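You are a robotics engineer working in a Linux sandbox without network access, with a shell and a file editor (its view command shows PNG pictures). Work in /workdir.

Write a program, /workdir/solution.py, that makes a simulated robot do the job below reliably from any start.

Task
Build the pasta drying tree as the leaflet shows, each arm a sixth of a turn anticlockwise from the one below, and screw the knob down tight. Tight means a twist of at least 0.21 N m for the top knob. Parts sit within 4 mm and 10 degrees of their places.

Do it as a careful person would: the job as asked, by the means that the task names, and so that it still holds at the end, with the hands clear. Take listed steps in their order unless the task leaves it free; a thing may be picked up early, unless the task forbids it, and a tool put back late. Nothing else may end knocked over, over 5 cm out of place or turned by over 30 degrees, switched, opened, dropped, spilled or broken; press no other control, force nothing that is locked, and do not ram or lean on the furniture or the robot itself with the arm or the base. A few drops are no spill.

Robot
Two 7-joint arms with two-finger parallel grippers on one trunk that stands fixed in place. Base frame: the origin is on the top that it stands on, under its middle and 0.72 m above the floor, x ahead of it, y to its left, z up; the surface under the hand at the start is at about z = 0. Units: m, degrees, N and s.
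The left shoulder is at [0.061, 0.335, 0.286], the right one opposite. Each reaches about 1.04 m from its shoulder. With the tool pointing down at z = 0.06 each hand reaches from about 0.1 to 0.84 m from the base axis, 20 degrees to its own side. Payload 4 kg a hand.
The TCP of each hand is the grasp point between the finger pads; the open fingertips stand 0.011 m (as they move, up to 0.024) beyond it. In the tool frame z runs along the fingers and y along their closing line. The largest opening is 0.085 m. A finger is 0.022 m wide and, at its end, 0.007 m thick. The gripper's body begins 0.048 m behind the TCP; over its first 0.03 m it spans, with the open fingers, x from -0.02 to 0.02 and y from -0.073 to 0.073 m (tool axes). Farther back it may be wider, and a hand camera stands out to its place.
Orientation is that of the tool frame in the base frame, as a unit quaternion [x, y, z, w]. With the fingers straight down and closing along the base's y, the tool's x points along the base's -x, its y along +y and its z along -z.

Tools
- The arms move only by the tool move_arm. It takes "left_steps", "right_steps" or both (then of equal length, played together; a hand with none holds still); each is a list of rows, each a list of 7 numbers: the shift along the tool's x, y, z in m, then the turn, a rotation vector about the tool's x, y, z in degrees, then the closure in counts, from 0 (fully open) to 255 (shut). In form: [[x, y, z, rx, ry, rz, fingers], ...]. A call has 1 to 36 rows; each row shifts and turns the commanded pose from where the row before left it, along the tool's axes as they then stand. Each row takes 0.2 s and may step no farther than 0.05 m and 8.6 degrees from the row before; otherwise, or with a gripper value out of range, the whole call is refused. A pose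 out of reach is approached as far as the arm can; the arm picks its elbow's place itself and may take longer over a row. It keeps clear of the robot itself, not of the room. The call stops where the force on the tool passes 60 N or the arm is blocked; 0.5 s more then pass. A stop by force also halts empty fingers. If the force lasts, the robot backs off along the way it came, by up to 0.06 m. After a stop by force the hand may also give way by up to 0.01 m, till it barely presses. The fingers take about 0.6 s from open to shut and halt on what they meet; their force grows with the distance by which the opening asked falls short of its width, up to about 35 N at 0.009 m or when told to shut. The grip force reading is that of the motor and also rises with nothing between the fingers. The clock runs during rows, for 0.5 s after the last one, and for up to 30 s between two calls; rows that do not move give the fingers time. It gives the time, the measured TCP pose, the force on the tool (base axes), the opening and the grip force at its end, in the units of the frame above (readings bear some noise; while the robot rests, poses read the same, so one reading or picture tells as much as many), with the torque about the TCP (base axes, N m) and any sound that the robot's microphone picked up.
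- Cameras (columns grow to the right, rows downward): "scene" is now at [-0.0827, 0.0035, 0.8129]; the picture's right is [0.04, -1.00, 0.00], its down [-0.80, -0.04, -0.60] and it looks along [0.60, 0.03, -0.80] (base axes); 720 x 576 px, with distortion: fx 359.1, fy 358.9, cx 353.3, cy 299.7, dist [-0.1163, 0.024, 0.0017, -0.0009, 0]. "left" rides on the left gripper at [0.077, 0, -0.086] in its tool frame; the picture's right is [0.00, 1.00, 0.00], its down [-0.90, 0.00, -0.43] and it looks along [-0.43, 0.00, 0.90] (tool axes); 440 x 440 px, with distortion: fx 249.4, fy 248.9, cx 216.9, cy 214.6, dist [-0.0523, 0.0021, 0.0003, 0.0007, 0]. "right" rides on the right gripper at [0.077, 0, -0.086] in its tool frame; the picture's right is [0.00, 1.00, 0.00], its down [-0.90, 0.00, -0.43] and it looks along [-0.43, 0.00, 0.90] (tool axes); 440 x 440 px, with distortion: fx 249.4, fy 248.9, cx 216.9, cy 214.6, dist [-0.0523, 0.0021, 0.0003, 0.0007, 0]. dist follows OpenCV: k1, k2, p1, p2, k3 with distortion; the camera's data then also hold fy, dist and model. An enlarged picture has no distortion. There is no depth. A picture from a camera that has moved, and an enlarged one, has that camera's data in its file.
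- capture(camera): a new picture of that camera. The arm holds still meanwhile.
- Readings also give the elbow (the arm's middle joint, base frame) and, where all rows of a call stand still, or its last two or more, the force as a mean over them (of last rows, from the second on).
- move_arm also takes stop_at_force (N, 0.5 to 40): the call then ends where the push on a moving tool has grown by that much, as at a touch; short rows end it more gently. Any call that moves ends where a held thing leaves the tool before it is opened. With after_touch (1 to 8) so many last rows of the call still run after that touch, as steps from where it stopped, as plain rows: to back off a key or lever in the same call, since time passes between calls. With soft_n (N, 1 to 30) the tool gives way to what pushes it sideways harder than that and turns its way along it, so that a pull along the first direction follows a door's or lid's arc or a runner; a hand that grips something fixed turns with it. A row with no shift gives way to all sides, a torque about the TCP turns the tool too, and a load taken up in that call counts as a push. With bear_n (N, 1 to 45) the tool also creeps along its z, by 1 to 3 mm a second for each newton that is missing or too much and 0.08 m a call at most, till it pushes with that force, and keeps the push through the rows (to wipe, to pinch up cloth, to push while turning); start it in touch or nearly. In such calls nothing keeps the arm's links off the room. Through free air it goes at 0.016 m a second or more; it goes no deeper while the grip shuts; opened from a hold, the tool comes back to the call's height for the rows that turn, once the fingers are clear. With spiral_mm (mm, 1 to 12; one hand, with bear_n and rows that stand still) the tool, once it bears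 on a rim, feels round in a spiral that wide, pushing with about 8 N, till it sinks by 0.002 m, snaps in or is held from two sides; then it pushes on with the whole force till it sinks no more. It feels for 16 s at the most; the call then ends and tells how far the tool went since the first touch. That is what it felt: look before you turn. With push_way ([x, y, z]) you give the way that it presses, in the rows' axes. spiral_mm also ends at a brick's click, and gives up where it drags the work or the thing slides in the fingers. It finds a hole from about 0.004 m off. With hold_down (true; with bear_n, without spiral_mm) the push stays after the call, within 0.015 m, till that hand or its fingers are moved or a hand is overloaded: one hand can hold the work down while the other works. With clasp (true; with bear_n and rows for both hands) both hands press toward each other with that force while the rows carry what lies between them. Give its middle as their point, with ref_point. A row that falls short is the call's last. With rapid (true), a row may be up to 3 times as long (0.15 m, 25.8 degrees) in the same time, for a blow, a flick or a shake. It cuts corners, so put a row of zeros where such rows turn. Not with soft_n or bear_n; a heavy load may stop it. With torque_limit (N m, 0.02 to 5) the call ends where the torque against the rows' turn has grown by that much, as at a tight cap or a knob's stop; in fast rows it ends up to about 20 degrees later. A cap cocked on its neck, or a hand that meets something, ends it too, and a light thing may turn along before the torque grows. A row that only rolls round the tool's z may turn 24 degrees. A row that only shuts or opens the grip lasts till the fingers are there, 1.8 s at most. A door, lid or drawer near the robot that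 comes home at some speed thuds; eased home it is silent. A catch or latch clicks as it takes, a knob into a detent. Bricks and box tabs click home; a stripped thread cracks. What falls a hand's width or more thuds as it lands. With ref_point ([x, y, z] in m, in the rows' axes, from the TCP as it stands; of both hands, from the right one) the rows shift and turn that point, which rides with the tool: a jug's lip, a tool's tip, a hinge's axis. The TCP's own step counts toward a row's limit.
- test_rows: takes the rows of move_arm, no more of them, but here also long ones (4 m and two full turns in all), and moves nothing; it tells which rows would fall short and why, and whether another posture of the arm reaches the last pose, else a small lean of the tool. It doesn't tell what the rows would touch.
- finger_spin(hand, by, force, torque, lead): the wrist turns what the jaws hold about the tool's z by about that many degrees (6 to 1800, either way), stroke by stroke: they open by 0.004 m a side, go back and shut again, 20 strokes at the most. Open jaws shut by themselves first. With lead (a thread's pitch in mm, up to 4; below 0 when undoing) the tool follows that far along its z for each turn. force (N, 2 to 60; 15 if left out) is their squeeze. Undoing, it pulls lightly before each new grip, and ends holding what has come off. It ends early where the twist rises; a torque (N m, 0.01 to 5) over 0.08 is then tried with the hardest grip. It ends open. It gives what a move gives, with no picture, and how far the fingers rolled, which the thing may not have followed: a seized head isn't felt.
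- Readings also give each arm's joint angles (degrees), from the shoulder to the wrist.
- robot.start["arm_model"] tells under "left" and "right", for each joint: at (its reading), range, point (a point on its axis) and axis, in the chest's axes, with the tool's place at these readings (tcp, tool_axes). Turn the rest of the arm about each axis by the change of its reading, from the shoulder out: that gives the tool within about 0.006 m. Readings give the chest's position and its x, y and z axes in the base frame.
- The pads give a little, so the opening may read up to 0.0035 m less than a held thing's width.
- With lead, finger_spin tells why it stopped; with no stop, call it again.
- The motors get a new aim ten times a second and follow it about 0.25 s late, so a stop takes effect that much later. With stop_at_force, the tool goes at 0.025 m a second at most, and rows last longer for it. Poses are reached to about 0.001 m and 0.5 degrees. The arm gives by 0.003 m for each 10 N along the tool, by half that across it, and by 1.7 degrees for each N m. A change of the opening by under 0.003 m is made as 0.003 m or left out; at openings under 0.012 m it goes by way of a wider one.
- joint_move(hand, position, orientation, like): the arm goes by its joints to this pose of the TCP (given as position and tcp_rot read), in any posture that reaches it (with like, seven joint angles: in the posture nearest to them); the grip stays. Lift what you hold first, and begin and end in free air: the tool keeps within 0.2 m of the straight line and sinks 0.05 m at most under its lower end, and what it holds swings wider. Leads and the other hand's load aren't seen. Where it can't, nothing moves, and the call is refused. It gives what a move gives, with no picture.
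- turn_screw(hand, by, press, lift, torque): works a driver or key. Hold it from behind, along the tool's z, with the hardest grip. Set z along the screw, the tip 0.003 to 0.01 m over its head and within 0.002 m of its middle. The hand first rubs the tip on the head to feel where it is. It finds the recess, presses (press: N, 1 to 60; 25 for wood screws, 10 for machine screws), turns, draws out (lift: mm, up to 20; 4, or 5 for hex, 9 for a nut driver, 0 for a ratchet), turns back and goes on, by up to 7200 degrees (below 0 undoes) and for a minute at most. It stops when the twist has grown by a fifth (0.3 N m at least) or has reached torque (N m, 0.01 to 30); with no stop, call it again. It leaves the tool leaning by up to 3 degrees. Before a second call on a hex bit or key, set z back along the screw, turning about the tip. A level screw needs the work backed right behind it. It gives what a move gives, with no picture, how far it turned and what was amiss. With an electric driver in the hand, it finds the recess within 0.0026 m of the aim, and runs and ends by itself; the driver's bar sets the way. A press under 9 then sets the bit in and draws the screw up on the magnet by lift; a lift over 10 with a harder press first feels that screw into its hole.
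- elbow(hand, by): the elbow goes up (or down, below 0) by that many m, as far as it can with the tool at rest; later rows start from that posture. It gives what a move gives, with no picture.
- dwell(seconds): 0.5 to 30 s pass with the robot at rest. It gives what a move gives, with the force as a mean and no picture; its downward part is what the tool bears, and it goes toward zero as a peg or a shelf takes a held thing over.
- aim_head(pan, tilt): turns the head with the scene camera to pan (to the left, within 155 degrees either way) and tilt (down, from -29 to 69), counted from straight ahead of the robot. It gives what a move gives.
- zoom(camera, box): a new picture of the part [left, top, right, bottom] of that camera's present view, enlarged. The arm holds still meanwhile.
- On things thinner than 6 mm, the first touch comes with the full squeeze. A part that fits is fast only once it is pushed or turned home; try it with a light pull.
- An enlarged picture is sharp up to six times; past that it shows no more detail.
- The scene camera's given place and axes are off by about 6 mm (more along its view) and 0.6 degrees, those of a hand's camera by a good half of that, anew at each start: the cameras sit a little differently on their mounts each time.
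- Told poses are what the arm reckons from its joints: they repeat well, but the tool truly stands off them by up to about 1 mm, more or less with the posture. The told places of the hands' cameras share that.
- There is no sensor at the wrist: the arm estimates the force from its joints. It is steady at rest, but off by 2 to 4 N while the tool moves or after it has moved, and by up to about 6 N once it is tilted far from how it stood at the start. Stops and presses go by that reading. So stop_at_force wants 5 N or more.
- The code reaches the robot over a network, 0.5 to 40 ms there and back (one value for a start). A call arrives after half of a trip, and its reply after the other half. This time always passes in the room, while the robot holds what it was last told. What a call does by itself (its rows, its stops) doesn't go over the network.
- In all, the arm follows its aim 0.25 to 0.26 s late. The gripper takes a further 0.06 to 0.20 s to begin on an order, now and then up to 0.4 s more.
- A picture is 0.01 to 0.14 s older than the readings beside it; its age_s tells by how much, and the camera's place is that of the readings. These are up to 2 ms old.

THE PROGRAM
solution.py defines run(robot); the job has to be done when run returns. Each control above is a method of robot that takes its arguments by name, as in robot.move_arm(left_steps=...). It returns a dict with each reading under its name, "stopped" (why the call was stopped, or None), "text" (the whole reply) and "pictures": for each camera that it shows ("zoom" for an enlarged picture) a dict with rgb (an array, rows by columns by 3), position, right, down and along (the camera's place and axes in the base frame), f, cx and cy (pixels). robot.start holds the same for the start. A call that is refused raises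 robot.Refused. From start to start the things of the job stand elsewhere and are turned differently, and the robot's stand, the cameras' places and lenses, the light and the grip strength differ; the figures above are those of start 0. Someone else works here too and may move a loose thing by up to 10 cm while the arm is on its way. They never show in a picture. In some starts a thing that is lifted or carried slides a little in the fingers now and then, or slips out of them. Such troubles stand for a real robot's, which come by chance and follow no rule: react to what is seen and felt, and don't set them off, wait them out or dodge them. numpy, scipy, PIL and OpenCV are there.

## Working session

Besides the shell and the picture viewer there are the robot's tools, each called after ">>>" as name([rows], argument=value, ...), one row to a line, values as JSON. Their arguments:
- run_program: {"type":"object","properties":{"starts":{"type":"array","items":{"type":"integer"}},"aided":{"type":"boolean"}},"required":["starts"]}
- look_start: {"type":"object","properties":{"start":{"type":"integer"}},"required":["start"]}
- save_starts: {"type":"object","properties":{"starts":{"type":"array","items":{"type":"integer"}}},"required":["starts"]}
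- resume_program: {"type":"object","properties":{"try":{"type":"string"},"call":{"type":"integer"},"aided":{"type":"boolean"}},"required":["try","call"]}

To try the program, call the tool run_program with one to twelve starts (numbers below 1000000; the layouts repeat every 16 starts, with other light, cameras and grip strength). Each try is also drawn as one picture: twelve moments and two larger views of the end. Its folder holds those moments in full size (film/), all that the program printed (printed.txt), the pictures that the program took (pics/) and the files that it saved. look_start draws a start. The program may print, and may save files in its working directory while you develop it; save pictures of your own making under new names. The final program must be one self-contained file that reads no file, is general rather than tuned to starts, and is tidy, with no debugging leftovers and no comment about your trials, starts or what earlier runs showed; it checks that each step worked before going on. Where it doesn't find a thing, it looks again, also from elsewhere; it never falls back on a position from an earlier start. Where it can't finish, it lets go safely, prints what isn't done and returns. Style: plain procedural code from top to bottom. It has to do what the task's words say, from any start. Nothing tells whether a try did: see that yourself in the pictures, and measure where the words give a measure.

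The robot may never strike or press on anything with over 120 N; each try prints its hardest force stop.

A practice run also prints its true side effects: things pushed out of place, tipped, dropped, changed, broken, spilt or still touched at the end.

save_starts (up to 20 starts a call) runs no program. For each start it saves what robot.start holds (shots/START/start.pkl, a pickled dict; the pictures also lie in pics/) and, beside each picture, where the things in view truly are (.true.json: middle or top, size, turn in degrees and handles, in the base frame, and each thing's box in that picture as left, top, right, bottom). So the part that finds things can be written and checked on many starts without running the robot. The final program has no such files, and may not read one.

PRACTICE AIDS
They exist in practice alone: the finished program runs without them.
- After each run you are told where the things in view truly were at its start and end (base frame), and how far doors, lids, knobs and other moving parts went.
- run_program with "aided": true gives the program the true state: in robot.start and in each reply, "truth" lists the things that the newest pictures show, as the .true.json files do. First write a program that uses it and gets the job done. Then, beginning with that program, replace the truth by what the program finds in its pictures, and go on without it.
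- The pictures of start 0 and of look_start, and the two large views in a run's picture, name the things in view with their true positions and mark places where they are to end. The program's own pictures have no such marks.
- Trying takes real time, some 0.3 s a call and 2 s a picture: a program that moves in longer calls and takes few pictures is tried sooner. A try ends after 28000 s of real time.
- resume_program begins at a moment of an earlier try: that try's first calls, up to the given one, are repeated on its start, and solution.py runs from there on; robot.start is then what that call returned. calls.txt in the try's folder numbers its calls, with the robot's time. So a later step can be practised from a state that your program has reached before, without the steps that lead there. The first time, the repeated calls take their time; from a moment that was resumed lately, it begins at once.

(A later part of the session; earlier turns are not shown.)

```bash
cd /workdir && cat src/c_kin.py src/d_plan.py
```

```text
# ---------------------------------------------------------------- the robot's body

CAMERA = pose(np.array([[0, 1, 0], [-0.9026, 0, -0.4305], [-0.4305, 0, 0.9026]]).T, (0.077, 0, -0.086))
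SHUT = 0.0
OPEN = 0.085


def note(reply):
    if "left_position" in reply:
        now["readings"] = reply
    return reply


def tool(hand):
    readings = now["readings"]
    return pose(Rotation.from_quat(readings[hand + "_tcp_rot"]).as_matrix(), readings[hand + "_position"])


def joints(hand):
    return np.array(now["readings"][hand + "_joint angles"])


def opening(hand):
    return now["readings"][hand + "_finger_gap"]


def learn_arms(start):
    """Works out each arm's axes and tool with all of its joints at zero."""
    for hand in HANDS:
        model = start["arm_model"][hand]
        T = pose(np.array(start["chest axes"]).T, start["chest position"])
        points, axes = [], []
        for angle, point, axis in zip(model["at"], np.array(model["point"]), unit(np.array(model["axis"]))):
            points.append(T[:3, :3] @ point + T[:3, 3])
            axes.append(T[:3, :3] @ axis)
            T = T @ pose(place=point) @ turn(axis, -angle) @ pose(place=-point)
        arms[hand] = dict(points=np.array(points), axes=np.array(axes), limits=np.array(model["range"]),
                          tool=T @ pose(np.array(model["tool_axes"]).T, model["tcp"]),
                          mount=np.eye(4), aim=None, asked=OPEN, load=None)


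def forward(hand, q):
    """The tool's pose and the places of shoulder, elbow and wrist for joint angles q."""
    arm, T, places = arms[hand], np.eye(4), []
    for i, (point, axis) in enumerate(zip(arm["points"], arm["axes"])):
        if i % 2:
            places.append(T[..., :3, :3] @ point + T[..., :3, 3])
        T = T @ (pose(place=point) @ turn(axis, q[..., i]) @ pose(place=-point))
    return T @ arm["tool"], np.stack(places, -2)


def euler_zyz(R, sign):
    return np.degrees([np.arctan2(sign * R[..., 1, 2], sign * R[..., 0, 2]),
                       sign * np.arccos(np.clip(R[..., 2, 2], -1, 1)),
                       np.arctan2(sign * R[..., 2, 1], -sign * R[..., 2, 0])])


def inverse(hand, T, swivel, flip):
    """Joint angles for a tool pose, with the elbow swivelled from straight up and the wrist bent one way."""
    arm = arms[hand]
    heights = arm["points"][:, 2]
    upper, fore = heights[3] - heights[1], heights[5] - heights[3]
    shoulder = np.array([*arm["points"][0, :2], heights[1]])
    reach = T[..., :3, 3] - (arm["tool"][2, 3] - heights[5]) * T[..., :3, 2] - shoulder
    length, way = norm(reach, axis=-1, keepdims=True), unit(reach)
    side = unit(np.cross(Z, way))
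    angle = np.radians(swivel)[..., None]
    out = np.cross(way, side) * np.cos(angle) + side * np.sin(angle)
    cosine = np.clip((upper ** 2 + length ** 2 - fore ** 2) / (2 * upper * length), -1, 1)
    along, hinge = cosine * way + np.sqrt(1 - cosine ** 2) * out, np.cross(out, way)
    R = np.stack([np.cross(hinge, along), hinge, along], -1)
    bend = np.degrees(np.arccos(np.clip((length[..., 0] ** 2 - upper ** 2 - fore ** 2) / (2 * upper * fore), -1, 1)))
    first = euler_zyz(R, np.where((along * way)[..., :2].sum(-1) < 0, -1, 1))
    wrist = np.swapaxes(R @ turn(Y, bend)[..., :3, :3], -1, -2) @ T[..., :3, :3] @ arm["tool"][:3, :3].T
    q = np.stack(np.broadcast_arrays(*first, bend, *euler_zyz(wrist, flip)), -1)
    return q * np.round(arm["axes"][:, 1] + arm["axes"][:, 2])


def spare(hand, q):
    """How far the joint nearest to an end of its range is from it."""
    low, high = arms[hand]["limits"].T
    return np.minimum(q - low, high - q).min(-1)


def fingertip(gap):
    """How far the fingertips stand beyond the TCP at an opening."""
    return np.sqrt(0.05715 ** 2 - (gap / 2 - 0.0049) ** 2) - 0.032


def hand_boxes(gap):
    """The hand in its tool frame as rounded boxes: middles, half sizes and radii."""
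    w, tip = 500 * gap, 1000 * fingertip(gap)
    finger = [(-11, 11, w, w + 7, tip - 38, tip, 0),
              (-8, 8, w + 7, w + 14, tip - 38, tip - 7, 0),
              (-14, 14, w, w + 30, tip - 60, tip - 40, 1),
              (-19, 19, w, 66, -60, tip - 58, 1)]
    body = [(-19, 19, -74, 74, -100, -50, 2),
            (0, 0, 0, 0, -260, -132, 42),
            (-55, -30, -18, 18, -124, -84, 3),
            (81, 81, -6, 6, -100, -100, 21),
            (30, 70, -10, 10, -125, -105, 3),
            (30, 80, -46, 46, -184, -152, 5)]
    boxes = np.array(finger + [(a, b, -d, -c, e, f, r) for a, b, c, d, e, f, r in finger] + body) / 1000
    low, high = boxes[:, 0:6:2], boxes[:, 1:6:2]
    return (low + high) / 2, (high - low) / 2, boxes[:, 6]


def pad_edges(gap):
    """The edges of both finger pads that the hand's camera sees."""
    w, tip = 500 * gap + 0.1, 1000 * fingertip(gap)
    root = tip - 37.4
    lines = np.array([[(x, w + y, root + 1), (x, w + y, tip - 6)] for x, y in ((11, 1.57), (11, 6.64), (-11, 0))]
                     + [[(x, w + 2, z), (x, w + 6, z)] for x, z in ((11, root), (9.9, tip - 1.66))]
                     + [[(-x, w, z), (x, w, z)] for x, z in ((10, root), (5, tip + 0.1))])
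    return wires(np.vstack([lines, lines * [1, -1, 1]]), 0.6)


def hand_balls(gap, pitch):
    """Balls over the hand's boxes, no farther apart than pitch."""
    found = []
    for middle, half, radius in zip(*hand_boxes(gap)):
        steps = [np.linspace(-h, h, int(np.ceil(2 * h / pitch)) + 1) for h in half]
        found.append(balls(middle + np.stack(grid(*steps), 1), radius))
    return np.vstack(found)


LINK_RADII = np.array([0.065] * 8 + [0.055] * 5 + [0.06])


def link_points(places):
    shoulder, elbow, wrist = np.moveaxis(places[..., None, :, :], -2, 0)
    upper, fore = np.linspace(0, 1, 8)[:, None], np.linspace(0, 1, 7)[1:, None]
    return np.concatenate([shoulder + upper * (elbow - shoulder), elbow + fore * (wrist - elbow)], -2)


def arm_balls(hand, q, gap):
    T, places = forward(hand, q)
    body = hand_balls(gap, 0.025)
    return np.vstack([balls(link_points(places), LINK_RADII), balls(carry(T, body[:, :3]), body[:, 3] + 0.004)])


# ---------------------------------------------------------------- keeping clear

MAT_HALF = np.array([0.14, 0.13])
MAT_TOP = 0.008
FOOT_TOP = 0.0255
CRADLES = np.array([(x, y, 0.018) for xs, ys in (((0.019, -0.038), (-0.113, -0.078)), ((0.049, -0.064), (-0.036, -0.016)))
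                    for x in xs for y in ys])    # the posts on the left mat that hold column and spindle
SPINDLE_BEDS = np.array([(0.049, -0.026, 0.016), (-0.064, -0.026, 0.016)])
SWIVELS, FLIPS = grid(np.arange(-75.0, 76, 15), [1, -1])


def support(points, inset=-0.002):
    """The height of what a thing would lie on at these points: table, mat or foot."""
    height = np.zeros(points.shape[:-1])
    for T in world["mats"]:
        height[(MAT_HALF - abs((points - T[:3, 3]) @ T[:3, :2])).min(-1) > inset] = MAT_TOP
    for bed in carry(world["mats"][0], SPINDLE_BEDS):
        height[norm(points[..., :2] - bed[:2], axis=-1) < 0.008] = bed[2]
    for foot in world["built"][:1]:
        height[norm(points[..., :2] - foot["pose"][:2, 3], axis=-1) < 0.08 - inset] = FOOT_TOP
    return height


def ground(points):
    """The height to stay above, with room for furniture behind and beside the work."""
    off = points - world["middle"]
    return np.where((off[..., 0] < -0.54) | (abs(off[..., 1]) > 0.67), 0.25, support(points))


def obstacles(without=None):
    """All that stands on the table, as balls."""
    parts = [bulk(p["kind"], p["pose"]) for p in world["loose"] + world["built"] if p is not without]
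    return np.vstack([world["fixed"], balls(carry(world["mats"][0], CRADLES), 0.007)] + parts)


def body_of(hand):
    """An arm as it stands now, with what it holds, as balls."""
    found, load = [arm_balls(hand, joints(hand), opening(hand))], arms[hand]["load"]
    if load:
        found.append(bulk(load["kind"], tool(hand) @ load["held"]))
    return np.vstack(found)


def load_of(hand):
    load = arms[hand]["load"]
    return bulk(load["kind"], load["held"]) if load else None


def hand_room(T, gap, things, load=None):
    """The free room round the hand, and round its load, at each of the tool poses T."""
    middle, half, radius = hand_boxes(gap)
    probes = hand_balls(gap, 1.0)
    if load is not None:
        probes = np.vstack([probes, load])
    points = carry(T, probes[:, :3])
    room = (points[..., 2] - probes[:, 3] - ground(points)).min(-1)
    for i, local in enumerate(carry(inv(T), things[:, :3])):
        near = norm(local + 0.1 * Z, axis=1) < 0.27 + things[:, 3]
        if room[i] > 0 and near.any():
            local, size = local[near], things[near, 3:]
            out = np.maximum(abs(local[:, None] - middle) - half, 0)
            room[i] = min(room[i], (np.sqrt((out * out).sum(2)) - radius - size).min())
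            if load is not None:
                room[i] = min(room[i], (cdist(local, load[:, :3]) - load[:, 3] - size).min())
    return room


def link_room(hand, places, things):
    """The free room round upper arm and forearm."""
    points = link_points(places)[..., 2:, :]
    room = (points[..., 2] - LINK_RADII[2:] - np.maximum(ground(points), 0.045)).min(-1)
    own = norm(things[:, :2] - arms[hand]["points"][0, :2], axis=1) < 0.002
    tall = things[(things[:, 2] + things[:, 3] > 0.045) & ~own]
    gaps = (cdist(points.reshape(-1, 3), tall[:, :3]) - tall[:, 3]).min(1).reshape(points.shape[:-1])
    return np.minimum(room, (gaps - LINK_RADII[2:]).min(-1))


def postures(hand, paths):
    """Joint angles for each path of tool poses in each posture, and how awkward they are."""
    q = inverse(hand, paths[:, None], SWIVELS[:, None], FLIPS[:, None])
    least = spare(hand, q).min(-1)
    straight = abs(q[..., 5]).min(-1)
    jump = abs(np.diff(q, axis=2)).max(axis=(2, 3), initial=0)
    cost = (np.maximum(28 - least, 0) / 8) ** 2 + (np.maximum(25 - straight, 0) / 8) ** 2 + (SWIVELS / 40) ** 2
    return q, np.where((least > 2) & (straight > 6) & (jump < 50), cost, np.inf)


def options(hand, paths, gap, things, margin, load=None, start=None):
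    """For each path, the best posture in which the arm keeps clear, and its cost (inf for none).

    The hand has to keep a margin at each pose of the path; the way from start adds to the cost.
    After setbacks the costs are stirred, so that the same plan is not made again.
    """
    q, cost = postures(hand, paths)
    cost += dice.uniform(0, world["setbacks"] / 2, (len(paths), 1)) + dice.uniform(0, world["setbacks"] / 4, cost.shape[1])
    if start is not None:
        cost = cost + abs(q[:, :, 0] - start).max(-1) / 70
    for i in np.flatnonzero(np.isfinite(cost).any(1)):
        if (hand_room(paths[i], gap, things, load) < margin).any():
            cost[i] = np.inf
            continue
        some = np.flatnonzero(np.isfinite(cost[i]))
        room = link_room(hand, forward(hand, q[i, some])[1], things).min(1)
        cost[i, some] += np.where(room > 0.01, np.maximum(0.05 - room, 0) * 60, np.inf)
    best = cost.argmin(1)
    rows = np.arange(len(paths))
    return q[rows, best], cost[rows, best]


def exact(hand, q, T):
    """The joint angles near q that put the tool at T."""
    def error(x):
        miss = inv(T) @ forward(hand, x)[0]
        return np.concatenate([miss[:3, 3], 0.2 * Rotation.from_matrix(miss[:3, :3]).as_rotvec(), 2e-5 * (x - q)])
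    return least_squares(error, q, max_nfev=8).x


def sweep(a, b):
    """At most how far any bit of an arm moves between joint angles a and b."""
    return np.radians(abs(b - a) @ [0.8, 0.8, 0.6, 0.6, 0.4, 0.4, 0.15])


def arm_room(hand, q, things):
    """The free room round an arm and its load at each of the joint angles q."""
    T, places = forward(hand, q)
    return np.minimum(link_room(hand, places, things) + 0.01, hand_room(T, opening(hand), things, load_of(hand)))


def find_way(hand, goal, things):
    """Joint angles to pass on the way to goal, found by growing a tree from each end; None if none."""
    start = joints(hand)
    ends = np.array([start, goal])
    end_room = arm_room(hand, ends, things)

    def clear(a, b):
        share = np.linspace(0, 1, int(sweep(a, b) / 0.02) + 2)
        q = a + np.outer(share - 0.12 * np.sin(2 * np.pi * share), b - a)    # the steps are finest at the ends
        margin = (end_room - 0.003 + 0.03 * sweep(q[:, None], ends)).min(1)
        return (arm_room(hand, q, things) >= np.minimum(margin, 0.02)).all()

    if end_room[1] < -0.002:
        return None
    if clear(start, goal):
        return [start, goal]
    low, high = arms[hand]["limits"].T
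    trees = [[[start]], [[goal]]]
    for trial in range(400):
        share = dice.uniform()
        spread = np.array([30, 25, 30, 25, 30, 30, 30]) * min(0.5 + trial / 60, 2)
        via = start + share * (goal - start) + dice.normal(size=7) * spread + [0, -12, 0, -8, 0, 0, 0]
        via = np.clip(via, low + 10, high - 10)
        if arm_room(hand, via[None], things)[0] < 0.03:
            continue
        reached = []
        for tree in trees:
            nearest = min(tree, key=lambda way: norm(way[-1] - via))
            if clear(nearest[-1], via):
                tree.append(nearest + [via])
                reached.append(tree[-1])
        if len(reached) == 2:
            way, short = reached[0] + reached[1][-2::-1], [start]
            i = 0
            while i < len(way) - 1:
                i = next(j for j in range(len(way) - 1, i, -1) if j == i + 1 or clear(way[i], way[j]))
                short.append(way[i])
            return short
    return None


# ---------------------------------------------------------------- moving

def counts(gap):
    return float(np.clip(255 * (1 - gap / OPEN), 0, 255))


def set_fingers(hand, gap):
    arms[hand]["asked"] = gap
    note(now["robot"].move_arm(**{hand + "_steps": [[0] * 6 + [counts(gap)]]}))


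def glide(hand, goal, step=0.04, **how):
    """Moves the tool straight to goal; tells why the move was stopped, if it was.

    The rows start from the pose last commanded, which the arm holds only to about a millimetre.
    """
    start, aim = tool(hand), arms[hand]["aim"]
    if aim is not None and apart(aim, start)[0] < 0.002:
        miss = inv(aim) @ start
        start = aim @ nudge(0.3 * np.concatenate([miss[:3, 3], Rotation.from_matrix(miss[:3, :3]).as_rotvec()]))
    R, way = start[:3, :3], goal[:3, 3] - start[:3, 3]
    spin = Rotation.from_matrix(R.T @ goal[:3, :3]).as_rotvec()
    count = int(np.clip(np.ceil(max(norm(way) / step, np.degrees(norm(spin)) / 7)), 1, 36))
    rows = []
    for _ in range(count):
        rows.append([*(R.T @ way / count).tolist(), *np.degrees(spin / count).tolist(), counts(arms[hand]["asked"])])
        R = R @ Rotation.from_rotvec(spin / count).as_matrix()
    stopped = note(now["robot"].move_arm(**{hand + "_steps": rows}, **how))["stopped"]
    arms[hand]["aim"] = None if stopped else goal
    return stopped


def settle(hand, goal):
    """Moves the tool to goal through free air, and once more if it misses it."""
    for _ in range(3):
        stopped = glide(hand, goal)
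        if stopped:
            raise Setback(f"a move was stopped ({stopped})")
        distance, angle = apart(tool(hand), goal)
        if distance < 0.001 and angle < 0.7:
            break


def swing(hand, a, b):
    """Goes from joint angles a to b, in pieces so short that the robot's own way is the one planned."""
    T = forward(hand, np.linspace(a, b, 9))[0]
    places = T[:, :3, 3]
    bulge = norm(places - np.linspace(places[0], places[-1], 9), axis=1).max()
    sinking = min(places[0, 2], places[-1, 2]) - places[:, 2].min()
    tipping = np.degrees(norm(np.diff(T[:, 2, :3], axis=0), axis=1).sum())
    if bulge < 0.06 and sinking < 0.03 and tipping < (50 if arms[hand]["load"] else 100):
        arms[hand]["aim"] = None
        try:
            reply = note(now["robot"].joint_move(hand=hand, position=places[-1].tolist(), like=b.tolist(),
                                                 orientation=Rotation.from_matrix(T[-1, :3, :3]).as_quat().tolist()))
        except now["robot"].Refused as refusal:
            if abs(b - a).max() < 10:
                raise Setback(f"a move was refused ({refusal})")
        else:
            if reply["stopped"]:
                raise Setback(f"a move was stopped ({reply['stopped']})")
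            return
    swing(hand, a, (a + b) / 2)
    swing(hand, (a + b) / 2, b)


def make_way(hand, keep_out):
    """Moves an empty hand aside if its arm is near any of the balls keep_out."""
    def room(q):
        body = arm_balls(hand, q, opening(hand))[3:]
        return (cdist(body[:, :3], keep_out[:, :3]) - body[:, 3:] - keep_out[:, 3]).min()

    if arms[hand]["load"] or room(joints(hand)) > 0.04:
        return
    shoulder = arms[hand]["points"][1]
    outward = np.sign(shoulder[1])
    bearing, reach, height, azimuth = grid(outward * np.arange(-20, 81, 20), [0.36, 0.48], [0.26, 0.4], [0, 90, 180, 270])
    places = turn(Z, bearing)[:, :3, 0] * reach[:, None] + shoulder * [1, 1, 0] + height[:, None] * Z
    paths = (pose(place=places) @ pointing(azimuth, 0))[:, None]
    things = np.vstack([obstacles(), body_of(OTHER[hand])])
    q, cost = options(hand, paths, opening(hand), things, 0.04, start=joints(hand))
    for i in np.argsort(cost)[:np.isfinite(cost).sum()]:
        way = find_way(hand, q[i, 0], things) if room(q[i, 0]) > 0.06 else None
        if way:
            for a, b in zip(way, way[1:]):
                swing(hand, a, b)
            return


def travel(hand, goal, q):
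    """Brings the tool to goal; q holds the joint angles there and on the path that is to follow."""
    target = exact(hand, q[0], goal)
    way = find_way(hand, target, obstacles()) or [target]
    swept = [x for a, b in zip(way, way[1:]) for x in np.linspace(a, b, 6)] + list(q)
    keep_out = [arm_balls(hand, x, opening(hand))[3:] for x in swept]
    if arms[hand]["load"]:
        keep_out += [bulk(arms[hand]["load"]["kind"], forward(hand, x)[0] @ arms[hand]["load"]["held"]) for x in swept]
    make_way(OTHER[hand], np.vstack(keep_out))
    way = find_way(hand, target, np.vstack([obstacles(), body_of(OTHER[hand])]))
    if not way:
        raise Setback("no clear way for the arm")
    for a, b in zip(way, way[1:]):
        swing(hand, a, b)


def get_clear(hand):
    """Draws a hand up or back if it is close to anything."""
    things = np.vstack([obstacles(), body_of(OTHER[hand])])

    def room(poses):
        return hand_room(poses, opening(hand), things, load_of(hand))

    T, steps = tool(hand), np.linspace(0.015, 0.075, 5)
    if room(T[None])[0] < 0.015:
        way = max([shift(z=steps) @ T, T @ shift(z=-steps)], key=lambda poses: np.minimum(room(poses), 0.02).sum())
        glide(hand, way[-1], step=0.015)
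```

```bash
cd /workdir && cat src/e_vision.py src/f_find.py
```

```text
# ---------------------------------------------------------------- pictures

def sample(image, pixels, outside=0):
    return cv2.remap(image, pixels.astype(np.float32), None, cv2.INTER_LINEAR, borderValue=(outside,) * 3)


def with_gradients(view):
    smooth = cv2.GaussianBlur(view["rgb"].astype(np.float32), (0, 0), 1.1)
    gradient = [cv2.Sobel(smooth, cv2.CV_32F, *d, scale=1 / 8) for d in ((1, 0), (0, 1))]
    return dict(view, smooth=smooth, gradient=gradient, edges={})


def make_view(picture, hand=None):
    """A picture with its gradients, its camera's corrected pose and the hands that may hide things."""
    axes = np.array([picture["right"], picture["down"], picture["along"]]).T
    told = pose(Rotation.from_matrix(axes).as_matrix(), picture["position"])
    return with_gradients(dict(rgb=picture["rgb"], hand=hand, told=told, pose=told @ arms[hand]["mount"] if hand else told,
                               f=picture["f"], centre=np.array([picture["cx"], picture["cy"]]),
                               hands=[(tool(h), opening(h)) for h in HANDS]))


def halved(view):
    """A view at half its size, in which faint and soft edges stand out better."""
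    rgb = cv2.resize(view["rgb"], None, fx=0.5, fy=0.5, interpolation=cv2.INTER_AREA)
    return with_gradients(dict(view, rgb=rgb, f=view["f"] / 2, centre=view["centre"] / 2 - 0.25))


def project(view, points):
    c = carry(inv(view["pose"]), points)
    return c[..., :2] / np.maximum(c[..., 2:], 1e-3) * view["f"] + view["centre"]


def zoom(camera, box):
    picture = note(now["robot"].zoom(camera=camera, box=[int(v) for v in box]))["pictures"]["zoom"]
    return make_view(picture, camera if camera in HANDS else None)


def close_up(hand, point, radius):
    """An enlarged picture from a hand's camera of all within radius of a point."""
    lens = now["robot"].start["pictures"][hand]
    size = lens["rgb"].shape[0]
    c = carry(inv(tool(hand) @ CAMERA @ arms[hand]["mount"]), point[None])[0]
    slope = c[:2] / max(c[2], 0.02)
    middle = slope * (1 + lens["dist"][0] * min(slope @ slope, 2)) * lens["f"] + [lens["cx"], lens["cy"]]
    half = np.clip(lens["f"] * radius / max(c[2], 0.02), size / 12, size / 2 - 1)
    middle = np.clip(middle, half, size - half)
    return zoom(hand, [*(middle - half), *(middle + half)])


def unhidden(view, points):
    """Which points are inside the picture and not behind a hand."""
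    pixels = project(view, points)
    seen = ((pixels > 3) & (pixels < np.array(view["rgb"].shape[1::-1]) - 4)).all(1)
    for T, gap in view["hands"]:
        middle, half, radius = (v[:10] for v in hand_boxes(gap))
        eye = carry(inv(T), view["pose"][None, :3, 3])[0]
        ray = (carry(inv(T), points) - eye)[:, None] + 1e-9
        size = half + radius[:, None] + 0.0007
        one, two = (middle - size - eye) / ray, (middle + size - eye) / ray
        enter, leave = np.minimum(one, two).max(2), np.maximum(one, two).min(2)
        seen &= ~((enter < leave) & (enter < 1) & (enter > 0.1)).any(1)
    return seen


# ---------------------------------------------------------------- fitting shapes to edges

def outline(view, shape, T, most=500):
    """Points and directions, in the part's frame, of the edges that a view shows of a shape at T."""
    eye = (inv(T) @ view["pose"])[:3, 3]
    points, ways, one, two = np.concatenate([s["edges"] for s in shape], 1)
    sight = eye - points
    front, also = np.einsum("ij,ij->i", sight, one) > 0, np.einsum("ij,ij->i", sight, two) > 0
    keep = np.flatnonzero((front != also) | (front & (np.einsum("ij,ij->i", one, two) < 0.92)))
    keep = keep[unhidden(view, carry(T, points[keep]))]
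    keep = keep[np.linspace(0, len(keep) - 1, min(len(keep), most)).astype(int)]
    rays = points[keep, None] + unit(sight[keep])[:, None] * np.linspace(0.018, 0.22, 20)[:, None] ** 2
    keep = keep[~inside(shape, rays).any(1)]
    return points[keep], ways[keep]


def edge_normals(view, T, points, ways):
    pixels = project(view, carry(T, points))
    return pixels, unit(project(view, carry(T, points + 1e-4 * ways)) - pixels)[:, ::-1] * [1, -1]


def nearest_edges(view, pixels, normals, reach):
    """How far across each model edge the likeliest edge of the picture lies, and how clear it is."""
    steps = np.arange(-np.ceil(2 * reach) - 2, np.ceil(2 * reach) + 3)
    gx, gy = (sample(g, pixels[:, None] + steps[:, None] * normals[:, None]) for g in view["gradient"])
    nx, ny = normals.T[:, :, None, None]
    across = norm(gx * nx + gy * ny, axis=2)
    clean = np.maximum(across - norm(gx * ny - gy * nx, axis=2), 0)[:, 1:-1]
    before, here, after = across[:, :-2], across[:, 1:-1], across[:, 2:]
    strength = np.where((here > before) & (here >= after), clean ** 2 / (clean ** 2 + 2.0 ** 2), 0)
    offset = steps[1:-1] + 0.5 * (before - after) / np.minimum(before - 2 * here + after, -1e-6)
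    best = (strength * np.exp(-0.5 * (steps[1:-1] / reach) ** 2)).argmax(1)
    rows = np.arange(len(pixels))
    return offset[rows, best] * (strength[rows, best] > 0), strength[rows, best]


def fit(views, shape, T, give, prior=None, reach=4.0, resting=()):
    """Refines a pose until the shape's edges lie on the pictures' edges; gives it with a score up to 1.

    give: how far the pose may stray from prior, across and along its axis (m), in tilt and spin (degrees).
    resting: points of the part that keep their height.
    """
    prior = T if prior is None else prior
    across, along, tilt, spin = give
    stiffness = np.diag(1 / np.array([across, across, along, *np.radians([tilt, tilt, spin])]) ** 2)
    for point in resting:
        lift = np.concatenate([prior[2, :3], np.cross(point, prior[2, :3])]) / 0.0002
        stiffness += np.outer(lift, lift)
    score = 0.0
    for width in [*np.geomspace(reach, 1.2, 6), 1.2, 1.2]:
        off = inv(prior) @ T
        H = stiffness.copy()
        g = -stiffness @ np.concatenate([off[:3, 3], Rotation.from_matrix(off[:3, :3]).as_rotvec()])
        hits = []
        for view in views:
            points, ways = outline(view, shape, T)
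            if len(points) < 12:
                continue
            pixels, normals = edge_normals(view, T, points, ways)
            offset, strength = nearest_edges(view, pixels, normals, width)
            M = inv(view["pose"]) @ T
            c = carry(M, points)
            slope = np.column_stack([normals, -(normals * c[:, :2]).sum(1) / c[:, 2]]) * view["f"] / c[:, 2:]
            slope = slope @ M[:3, :3]
            J = np.hstack([slope, np.cross(points, slope)])
            weight = strength / (1 + (2 * offset / width) ** 2) / width ** 2
            H += J.T @ (J * weight[:, None])
            g += J.T @ (weight * offset)
            hits.append(strength * np.exp(-0.5 * offset ** 2))
        if not hits:
            return T, 0.0
        T = T @ nudge(np.linalg.solve(H, g))
        score = np.concatenate(hits).mean()
    return T, score


def edge_maps(view, scale):
    """How clear an edge of each of eight directions is at each pixel of the picture made smaller."""
    if scale not in view["edges"]:
        small = cv2.resize(view["rgb"].astype(np.float32), None, fx=1 / scale, fy=1 / scale, interpolation=cv2.INTER_AREA)
        small = cv2.GaussianBlur(small, (0, 0), 0.8)
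        gx, gy = (cv2.Sobel(small, cv2.CV_32F, *d, scale=1 / 8) for d in ((1, 0), (0, 1)))
        across = np.array([norm(gx * np.cos(a) + gy * np.sin(a), axis=2) for a in np.arange(8) * np.pi / 8])
        clean = np.maximum(across - 1.5 * np.roll(across, 4, 0), 0)
        view["edges"][scale] = np.array([cv2.GaussianBlur(c / (c + 4), (0, 0), 0.7) for c in clean], np.float32)
    return view["edges"][scale]


def slide(view, shape, guesses, radius, grain):
    """Slides each guessed pose across a view by up to radius; gives them best first, and their grain in pixels."""
    depth = carry(inv(view["pose"]), guesses[:1, :3, 3])[0, 2]
    scale = int(np.clip(round(grain * view["f"] / max(depth, 0.02)), 1, 4))
    maps = edge_maps(view, scale)
    span = int(min(radius * view["f"] / max(depth, 0.02) / scale, 120)) + 1
    maps = np.pad(maps, ((0, 0), (span, span), (span, span)))
    ranked = []
    for T in guesses:
        points, ways = outline(view, shape, T, 220)
        if len(points) < 12:
            continue
        pixels, normals = edge_normals(view, T, points, ways)
        bins = np.round(np.arctan2(normals[:, 1], normals[:, 0]) * 8 / np.pi).astype(int) % 8
        votes = np.zeros((2 * span + 1, 2 * span + 1), np.float32)
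        for b, (u, v) in zip(bins, ((pixels + 0.5) / scale).astype(int)):
            votes += maps[b, v:v + 2 * span + 1, u:u + 2 * span + 1]
        v, u = np.unravel_index(votes.argmax(), votes.shape)
        distance = carry(inv(view["pose"]) @ T, points)[:, 2].mean()
        way = view["pose"][:3, :2] @ [u - span, v - span] * scale * distance / view["f"]
        ranked.append((votes.max() / (len(points) + 10), pose(place=way) @ T))
    return [T for _, T in sorted(ranked, key=lambda r: -r[0])], scale


def search(view, shape, guesses, radius, give):
    """The best fit of a shape within radius of any of the guessed poses, with its score."""
    poses, scale = slide(view, shape, guesses, radius, 0.0005)
    fits = [fit([view], shape, T, give, reach=1.5 + scale) for T in poses[:4]]
    return max(fits, key=lambda f: f[1], default=(guesses[0], 0.0))


# ---------------------------------------------------------------- finding things by their colour

def whole_view(camera):
    height, width = now["robot"].start["pictures"][camera]["rgb"].shape[:2]
    return zoom(camera, [0, 0, width, height])


def spot_depth(level, radius):
    """How much darker each pixel is than what lies within radius on both sides of it, along every line."""
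    filled = []
    for way in np.round(radius * turn(Z, np.arange(0, 180, 15))[:, :2, 0]).astype(int):
        line = cv2.line(np.zeros((2 * radius + 1,) * 2, np.uint8), (radius - way).tolist(), (radius + way).tolist(), 1)
        filled.append(cv2.morphologyEx(level, cv2.MORPH_CLOSE, line))
    return np.min(filled, 0) - level


def colour_map(view, colour):
    """Up to 1, how blue or grey each pixel is, or how much paler or darker than what is round it."""
    red, green, blue = np.log(view["smooth"] + 4).transpose(2, 0, 1).copy()
    warmth = red - blue
    warmth -= np.median(np.append(warmth[warmth > 0.3], 0.6)) - 0.6    # the room's wood shows the light's cast
    scale = view["f"] / view["pose"][2, 3]
    if colour == "blue":
        return np.clip((-0.22 - warmth) / 0.1, -1, 1)
    if colour == "grey":
        return np.clip((0.26 - abs(warmth)) / 0.08, -1, 1)
    if colour == "dark":
        return np.clip(spot_depth(green, int(0.03 * scale)) / 0.4, 0, 1) * np.clip((warmth - 0.05) / 0.2, 0, 1)
    around = np.log(cv2.medianBlur(view["rgb"][..., 1].copy(), 2 * int(0.04 * scale) + 1) + 4.0)
    return np.clip((green - around) / 0.25, 0, 1) * np.clip((warmth + 0.35) / 0.15, 0, 1)


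def colour_at(views, colour, points, screens):
    """The mean colour value at a grid of points, of the views in which no hand or ball hides them."""
    total, count = 0, 0
    for view in views:
        clear = np.ones(view["rgb"].shape[:2], np.float32)
        depths = carry(inv(view["pose"]), screens[:, :3])[:, 2]
        for pixel, depth, radius in zip(project(view, screens[:, :3]), depths, screens[:, 3]):
            if depth > 0.16:
                cv2.circle(clear, pixel.astype(int).tolist(), int(1.15 * radius * view["f"] / depth) + 1, 0, -1)
        pixels = project(view, points)
        seen = sample(clear, pixels)
        seen[seen > 0] *= unhidden(view, points[seen > 0]) * (3 if view["hand"] else 1)
        total, count = total + seen * sample(colour_map(view, colour).astype(np.float32), pixels), count + seen
    return total / np.maximum(count, 1)


def stencil(half_length, half_width, corner, margin, height, count=50):
    """Points and their weights on a line inside a rounded rectangle and on one outside it."""
    x, y = grid(*[np.arange(-h - 2 * margin, h + 2 * margin, margin / 4) for h in (half_length, half_width)])
    beyond = np.column_stack([abs(x) - half_length + corner, abs(y) - half_width + corner])
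    distance = norm(np.maximum(beyond, 0), axis=1) + np.minimum(beyond.max(1), 0) - corner
    lines = []
    for sign in (1, -1):
        line = np.flatnonzero(abs(distance + sign * margin) < margin / 7)
        line = np.random.default_rng(0).permutation(line)[:count]
        lines.append(np.column_stack([x[line], y[line], height + 0 * line, 0 * line + sign / len(line)]))
    return np.vstack(lines)


def scan(views, colour, marks, yaws, middle, half, pitch, screens):
    """Tries a stencil at all yaws and all places within half of middle; gives the best ones with their votes."""
    span, size = int(norm(marks[:, :2], axis=1).max() / pitch) + 1, 2 * int(half / pitch) + 1
    steps = (np.arange(size + 2 * span) - span - size // 2) * pitch
    x, y = np.meshgrid(middle[0] + steps, middle[1] + steps, indexing="ij")
    maps = {z: colour_at(views, colour, np.stack([x, y, z + 0 * x], -1), screens) for z in set(marks[:, 2])}
    votes = np.zeros((len(yaws), size, size), np.float32)
    for k, yaw in enumerate(yaws):
        cells = np.round(carry(turn(Z, yaw), marks[:, :3])[:, :2] / pitch).astype(int) + span
        for (i, j), (z, weight) in zip(cells, marks[:, 2:].tolist()):
            votes[k] += weight * maps[z][i:i + size, j:j + size]
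    best = votes.max(0)
    peaks = np.argwhere((best == cv2.dilate(best, np.ones((9, 9), np.uint8))) & (best > 0.3))
    peaks = sorted(peaks.tolist(), key=lambda p: -best[p[0], p[1]])
    return [(best[i, j], upright((x[i + span, 0], y[0, j + span], 0), yaws[votes[:, i, j].argmax()])) for i, j in peaks]


def leaflet_marks():
    """The leaflet's stencil: its base plate, and the board that slopes back from the plate's front."""
    plate = stencil(0.0965, 0.21, 0, 0.016, 0)
    y, z = grid([-0.228, -0.195, -0.1, 0, 0.1, 0.195, 0.228], [0.08, 0.16, 0.245])
    weights = np.where(abs(y) > 0.21, -1 / 12, 1 / 30)
    return np.vstack([plate, np.column_stack([0.0965 - 0.575 * z, y, z, weights])]) * [1, 1, 1, 2 / 3]


# ---------------------------------------------------------------- the layout

def calibrate(hand):
    """Measures how the camera sits on the hand, from the finger pads in its picture."""
    set_fingers(hand, OPEN)
    pads, T = pad_edges(opening(hand)), tool(hand)
    views = [close_up(hand, point, radius) for point, radius in
             zip(carry(T, np.array([[0, 0, -0.01], [0, 0.045, -0.008], [0, -0.045, -0.008]])), (0.08, 0.033, 0.033))]
    for view in views:
        view["hands"] = []
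    camera, give = views[0]["pose"], (0.01, 0.01, 0.4, 0.4)
    seen = search(views[0], pads, pose(place=np.outer([0, -4, 4, -8, 8], camera[:3, 2]) / 1000) @ T, 0.014, give)[0]
    seen, score = fit(views[1:], pads, seen, give, prior=T)
    if score < 0.55:
        raise Setback(f"the {hand} camera does not make out its fingers")
    arms[hand]["mount"] = inv(views[0]["told"]) @ T @ inv(seen) @ camera


def robot_balls(above=0.0):
    """The head's pole and the arms' posts, these up to so far above the shoulders."""
    posts = [chain([*arm["points"][0, :2], 0], [*arm["points"][0, :2], arm["points"][1, 2] + above], 0.06, 0.04)
             for arm in arms.values()]
    return np.vstack(posts + [chain((0, 0, 0), now["robot"].start["pictures"]["scene"]["position"], 0.05, 0.04)])


def find_layout():
    """Finds the two mats and the leaflet."""
    views = [whole_view(camera) for camera in ("scene", *HANDS)]
    screens = np.vstack([robot_balls()] + [body_of(hand) for hand in HANDS])
    region, yaws = ((0.3, 0), 0.8, 0.008, screens), np.arange(-45, 45, 3)
    mats = []
    for vote, T in scan(views, "blue", stencil(*MAT_HALF, 0.01, 0.016, MAT_TOP), yaws, *region):
        if vote > 0.8 and all(apart(T, other)[0] > 0.25 for other in mats):
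            mats.append(T)
    leaflets = scan(views[:1], "grey", leaflet_marks(), yaws, *region)
    if len(mats) < 2 or not leaflets or leaflets[0][0] < 0.9:
        raise Setback("the mats and the leaflet are not all in view")
    world["mats"] = sorted(mats[:2], key=lambda T: -T[1, 3])
    world["middle"] = (mats[0] + mats[1])[:3, 3] / 2
    y, z = grid(np.linspace(-0.2, 0.2, 15), np.linspace(0, 0.25, 11))
    board = carry(leaflets[0][1], np.column_stack([0.085 - 0.575 * z, y, z]))
    world["fixed"] = np.vstack([robot_balls(0.3), balls(board, 0.028)])
    world["doubts"] = [T[:3, 3] for T in world["mats"]] + [world["middle"]]


# ---------------------------------------------------------------- the loose parts

def all_round(step):
    return turn(Z, np.arange(0, 360, step))


def lengthwise(middle, height, rolls):
    """A long part's poses as it lies along x either way round, from its middle's pose with x along it."""
    slides, yaws, rolls = grid([0, -0.028, 0.028], [0, 180], rolls)
    return shift(slides, 0, height) @ turn(Z, yaws) @ turn(X, rolls) @ inv(middle)


FLIP = turn(X, 180)
LONG = ("column", "spindle", "arm")
MIDDLES = {"foot": np.eye(4), "column": shift(z=0.0575) @ turn(Y, -90), "spindle": shift(z=0.0745) @ turn(Y, -90),
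           "arm": shift(x=0.073), "ring": np.eye(4), "knob": shift(z=0.019)}
RESTS = {    # the ways in which a part may lie at a place, each as a set of guesses
    "foot": [shift(z=SOCKET_TOP) @ turn(Z, np.arange(0, 60, 6))],
    "column": [lengthwise(MIDDLES["column"], 0.015, [0, 20, 40])],
    "spindle": [lengthwise(MIDDLES["spindle"], 0.013, [0, 20, 40])],
    "arm": [lengthwise(MIDDLES["arm"], 0.007, [0]), lengthwise(MIDDLES["arm"], 0.011, [-60, -30, 30, 60, 90])],
    "ring": [shift(z=[0.007]), np.concatenate([shift(z=0.008) @ all_round(24) @ turn(X, tilt) for tilt in (24, 36)]),
             shift(z=0.0125) @ all_round(20)[:9] @ turn(X, 90)],
    "knob": [shift(z=[0.0]), shift(z=[0.038]) @ FLIP, shift(z=0.015) @ all_round(15) @ turn(X, 82) @ inv(MIDDLES["knob"]),
             shift(z=0.02) @ all_round(45) @ turn(X, 20) @ inv(MIDDLES["knob"])],
}
LOOKS = [    # colour, stencil, yaws, least vote, the parts that look like that, and the radius of a close-up
    ("grey", stencil(0.08, 0.08, 0.08, 0.016, 0.02), [0], 1.0, ["foot"], 0.05),
    ("pale", stencil(0.0575, 0.015, 0, 0.008, 0.022), np.arange(0, 180, 3), 0.55, ["column"], 0.1),
    ("pale", stencil(0.087, 0.0055, 0.0055, 0.005, 0.016), np.arange(0, 180, 2), 0.35, ["arm", "spindle"], 0.125),
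    ("dark", stencil(0.014, 0.014, 0.014, 0.008, 0.016), [0], 0.3, ["ring", "knob"], 0.045),
]
SURE = {"foot": 0.55, "column": 0.58, "spindle": 0.49, "arm": 0.62, "ring": 0.6, "knob": 0.55}    # the least likeness
FREE = (0.006, 0.006, 15, 25)


def misses(part):
    """How often a hand has come up empty at the place of a loose part."""
    body = bulk(part["kind"], part["pose"])[:, :3]
    return sum(norm(body - T[:3, 3], axis=1).min() < 0.035 for T in world["misses"])


def missing(kind):
    """How many parts of a kind are not built in, not held and not known to lie somewhere."""
    known = (world["built"] + [part for part in world["loose"] if misses(part) < 2]
             + [arm["load"] for arm in arms.values() if arm["load"]])
    return sum(k == kind for k, _ in [("foot", 0)] + STEPS) - sum(part["kind"] == kind for part in known)


def doubt(place):
    """Forgets the loose parts round a place, so that the next survey looks there."""
    world["loose"] = [p for p in world["loose"] if norm((p["pose"] @ MIDDLES[p["kind"]])[:2, 3] - place[:2]) > 0.13]
    world["doubts"].append(place)


def on_table(points):
    off = points - world["middle"]
    return (abs(off[..., 0] + 0.19) < 0.41) & (abs(off[..., 1]) < 0.62)


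def surface(kind):
    return np.concatenate([s["edges"][0] for s in SHAPES[kind]])


def grounded(view, kind, T):
    """The lowest pose near T in which a part rests on what is under it and looks much the same in a view."""
    middle = T @ MIDDLES[kind]
    sight, turns = middle[:3, 3] - view["pose"][:3, 3], [pose(middle[:3, :3])]
    if abs(T[2, 2]) > 0.96:
        turns.append(turn(Z, heading(T)) @ (FLIP if T[2, 2] < 0 else np.eye(4)))
    if kind in LONG:
        turns = np.concatenate([turn(unit(np.cross(Z, middle[:3, 0])), np.arange(-6, 6.1, 0.5)) @ R for R in turns])
    middles = pose(place=middle[:3, 3]) @ np.array(turns)
    for _ in range(2):
        points = carry(middles @ inv(MIDDLES[kind]), surface(kind)[::2])
        gaps = (points[..., 2] - support(points, 0.003)).min(1) - FOOT_TOP * (kind == "foot")
        middles = pose(place=np.outer(gaps / abs(sight[2]), sight)) @ middles
    return middles[middles[:, 2, 3].argmin()] @ inv(MIDDLES[kind])


def fit_lying(view, kind, T, reach):
    resting = carry(MIDDLES[kind], np.outer([-0.07, 0.07] if kind in LONG else [0], X))
    return fit([view], SHAPES[kind], grounded(view, kind, T), FREE, reach=reach, resting=resting)[0]


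def likeness(view, kind, T):
    """Up to 1, how well the edges of a part at T show, in the mean and in their rarest direction."""
    points, ways = outline(view, SHAPES[kind], T)
    if len(points) < 12:
        return 0.0
    pixels, normals = edge_normals(view, T, points, ways)
    offset, strength = nearest_edges(view, pixels, normals, 1.2)
    hits = strength * np.exp(-0.5 * offset ** 2)
    weights = (normals @ np.linalg.eigh(normals.T @ normals)[1][:, 0]) ** 4
    return np.sqrt(hits.mean() * min(hits.mean(), weights @ hits / weights.sum()))


def coloured_like(view, kind, T):
    """Whether the picture shows the part's steel, pale wood or dark wood inside its outline."""
    points, _, one, two = np.concatenate([s["edges"] for s in SHAPES[kind]], 1)
    inner = project(view, carry(T, points - 0.0015 * unit(one + two)))
    red, green, blue = np.median(np.log(sample(view["smooth"], inner[None])[0] + 4), 0) - world["wood"]
    if kind in ("foot", "spindle"):
        return red - blue < -0.45
    return red - blue > -0.55 and (green > -0.1 if kind in LONG else green < 0.55)


def resting_at(place, kinds):
    """The ways in which parts of these kinds may lie at a place, as pairs of a kind and guesses."""
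    base = shift(z=support(place[None, :3, 3])[0]) @ place
    return [(kind, base @ guesses) for kind in kinds for guesses in RESTS[kind]]


def identify(view, candidates, radius):
    """Which of the candidates, slid by up to radius, a view shows: score, kind and pose."""
    small, best = halved(view), (0, 0.0, None, None)
    for kind, guesses in candidates:
        poses, scale = slide(small, SHAPES[kind], guesses, radius, 0.0008)
        for T in poses[:5]:
            T = fit_lying(small, kind, fit_lying(small, kind, T, 1.5 + scale), 2.0)
            score = likeness(small, kind, T) - 0.25 * (not coloured_like(view, kind, T))
            if kind == "ring" and abs(T[2, 2]) < 0.5:    # on its rim it is a mere rectangle, like much else
                score -= 0.12
            merit = (score - 0.25) * np.sqrt(len(outline(view, SHAPES[kind], T)[0]))
            if merit > best[0]:
                best = (merit, score, kind, T)
    _, score, kind, T = best
    return score, kind, grounded(view, kind, fit_lying(view, kind, T, 2.0)) if kind else None


def is_known(points, reach):
    """Whether most of these points are within reach of what is known to stand on the table."""
    known = obstacles(without=next(iter(world["built"]), None))
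    return (cdist(points, known[:, :3]) < known[:, 3] + reach).any(1).mean() > 0.5


def note_part(hand, mark, kinds, radius):
    """Takes a close look at a mark and notes the part that lies there; tells whether there is one."""
    view = close_up(hand, mark[:3, 3] + 0.02 * Z, radius)
    score, kind, T = identify(view, resting_at(mark, kinds), 0.024)
    if not kind or score < SURE[kind] - 0.15:
        return False
    if score < SURE[kind] or unhidden(view, carry(T, surface(kind))).mean() < 0.8:
        world["hints"].append((score - SURE[kind], kinds, mark[:3, 3]))
        return False
    if kind == "foot":
        world["built"].append(dict(kind=kind, pose=upright([*T[:2, 3], SOCKET_TOP], heading(T))))
    elif not is_known(bulk(kind, T)[:, :3], 0):
        world["loose"].append(dict(kind=kind, pose=T))
    return True


def look_over(hand):
    """Measures the mat under a hand's camera, and notes the parts in view that are not known yet."""
    view, spot = whole_view(hand), tool(hand)[:2, 3]
    colours = np.log(view["smooth"].reshape(-1, 3) + 4)
    world["wood"] = np.median(colours[colours[:, 0] - colours[:, 2] > 0.3], 0)
    for i, mat in enumerate(world["mats"]):
        if norm(mat[:2, 3] - spot) < 0.2 and len(outline(view, SHAPES["mat"], mat)[0]) > 200:
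            T, score = search(view, SHAPES["mat"], mat @ turn(Z, [0, -2, 2, -4, 4]), 0.025, (0.02, 0.0003, 0.02, 3))
            if score > 0.5:
                world["mats"][i] = upright(T[:3, 3] * [1, 1, 0], heading(T))
    screens = np.vstack([world["fixed"]] + [body_of(h) for h in HANDS]
                        + [bulk(p["kind"], p["pose"]) for p in world["built"][1:]])
    for colour, marks, yaws, least, kinds, radius in LOOKS:
        blanks = 0
        wanted = any(missing(kind) > 0 for kind in kinds)
        for vote, mark in scan([view], colour, marks, yaws, spot, 0.4, 0.0025, screens) if wanted else ():
            points = carry(mark, marks[marks[:, 3] > 0, :3])
            if vote < least or blanks > 4 or all(missing(kind) <= 0 for kind in kinds):
                break
            if on_table(points).all() and unhidden(view, points).all() and ("foot" in kinds or not is_known(points, 0.006)):
                blanks += not note_part(hand, mark, kinds, radius)
    return view


def hover(spot, height=0.33, tilts=(0, -20, 20), azimuths=range(0, 360, 30)):
    """Brings an empty hand's camera to look down on a spot; tells which hand."""
    azimuth, tilt, rise = grid(azimuths, tilts, [0, 0.12])
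    paths = (pose(place=spot) @ pointing(azimuth, tilt) @ shift(-0.03, 0, -height - rise))[:, None]
    plans = []
    for hand in HANDS:
        if not arms[hand]["load"]:
            q, cost = options(hand, paths, OPEN, obstacles(), 0.04, start=joints(hand))
            cost += abs(tilt - tilts[0]) / 15 + 15 * rise
            plans.append((cost.min(), hand, paths[cost.argmin(), 0], q[cost.argmin()]))
    cost, hand, goal, q = min(plans, key=lambda p: p[0])
    if not np.isfinite(cost):
        raise Setback("no hand gets over the place")
    set_fingers(hand, OPEN)
    travel(hand, goal, q)
    make_way(OTHER[hand], chain(spot, spot + 0.25 * Z, 0.15, 0.1))
    return hand


def survey():
    """Looks down on the places in doubt, on what may be a part, then on the rest of the table, till all is found."""
    places, visited = world["doubts"] or [T[:3, 3] for T in world["mats"]], [np.full(3, np.inf)]
    world.update(doubts=[], hints=[])
    x, y = grid(np.arange(-0.52, 0.17, 0.04), np.arange(-0.58, 0.59, 0.04))
    unseen = world["middle"] + np.column_stack([x, y, 0 * x])
    unseen = unseen[cdist(unseen, world["fixed"][:, :3] * [1, 1, 0]).min(1) > 0.07]
    unseen = unseen[np.argsort(cdist(unseen, places).min(1) + np.maximum(-0.25 - unseen[:, 0] + world["middle"][0], 0))]
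    while any(missing(kind) > 0 for kind in RESTS) and len(visited) < 30:
        hints = [place for _, kinds, place in sorted(world["hints"], key=lambda hint: -hint[0])
                 if any(missing(kind) > 0 for kind in kinds) and not is_known(place[None] + 0.015 * Z, 0.006)]
        spots = [spot * [1, 1, 0] for spot in places + hints + list(unseen)]
        spot = next((spot for spot in spots if norm(visited - spot, axis=1).min() > 0.06), None)
        if spot is None:
            break
        visited.append(spot)
        try:
            view = look_over(hover(spot))
        except Setback:
            for hand in HANDS:
                get_clear(hand)
            continue
        seen = np.all([unhidden(view, unseen + 0.05 * way) for way in (X, Y, -X, -Y)], 0)
        unseen = unseen[~seen | (norm(unseen - spot, axis=1) > 0.25)]
```

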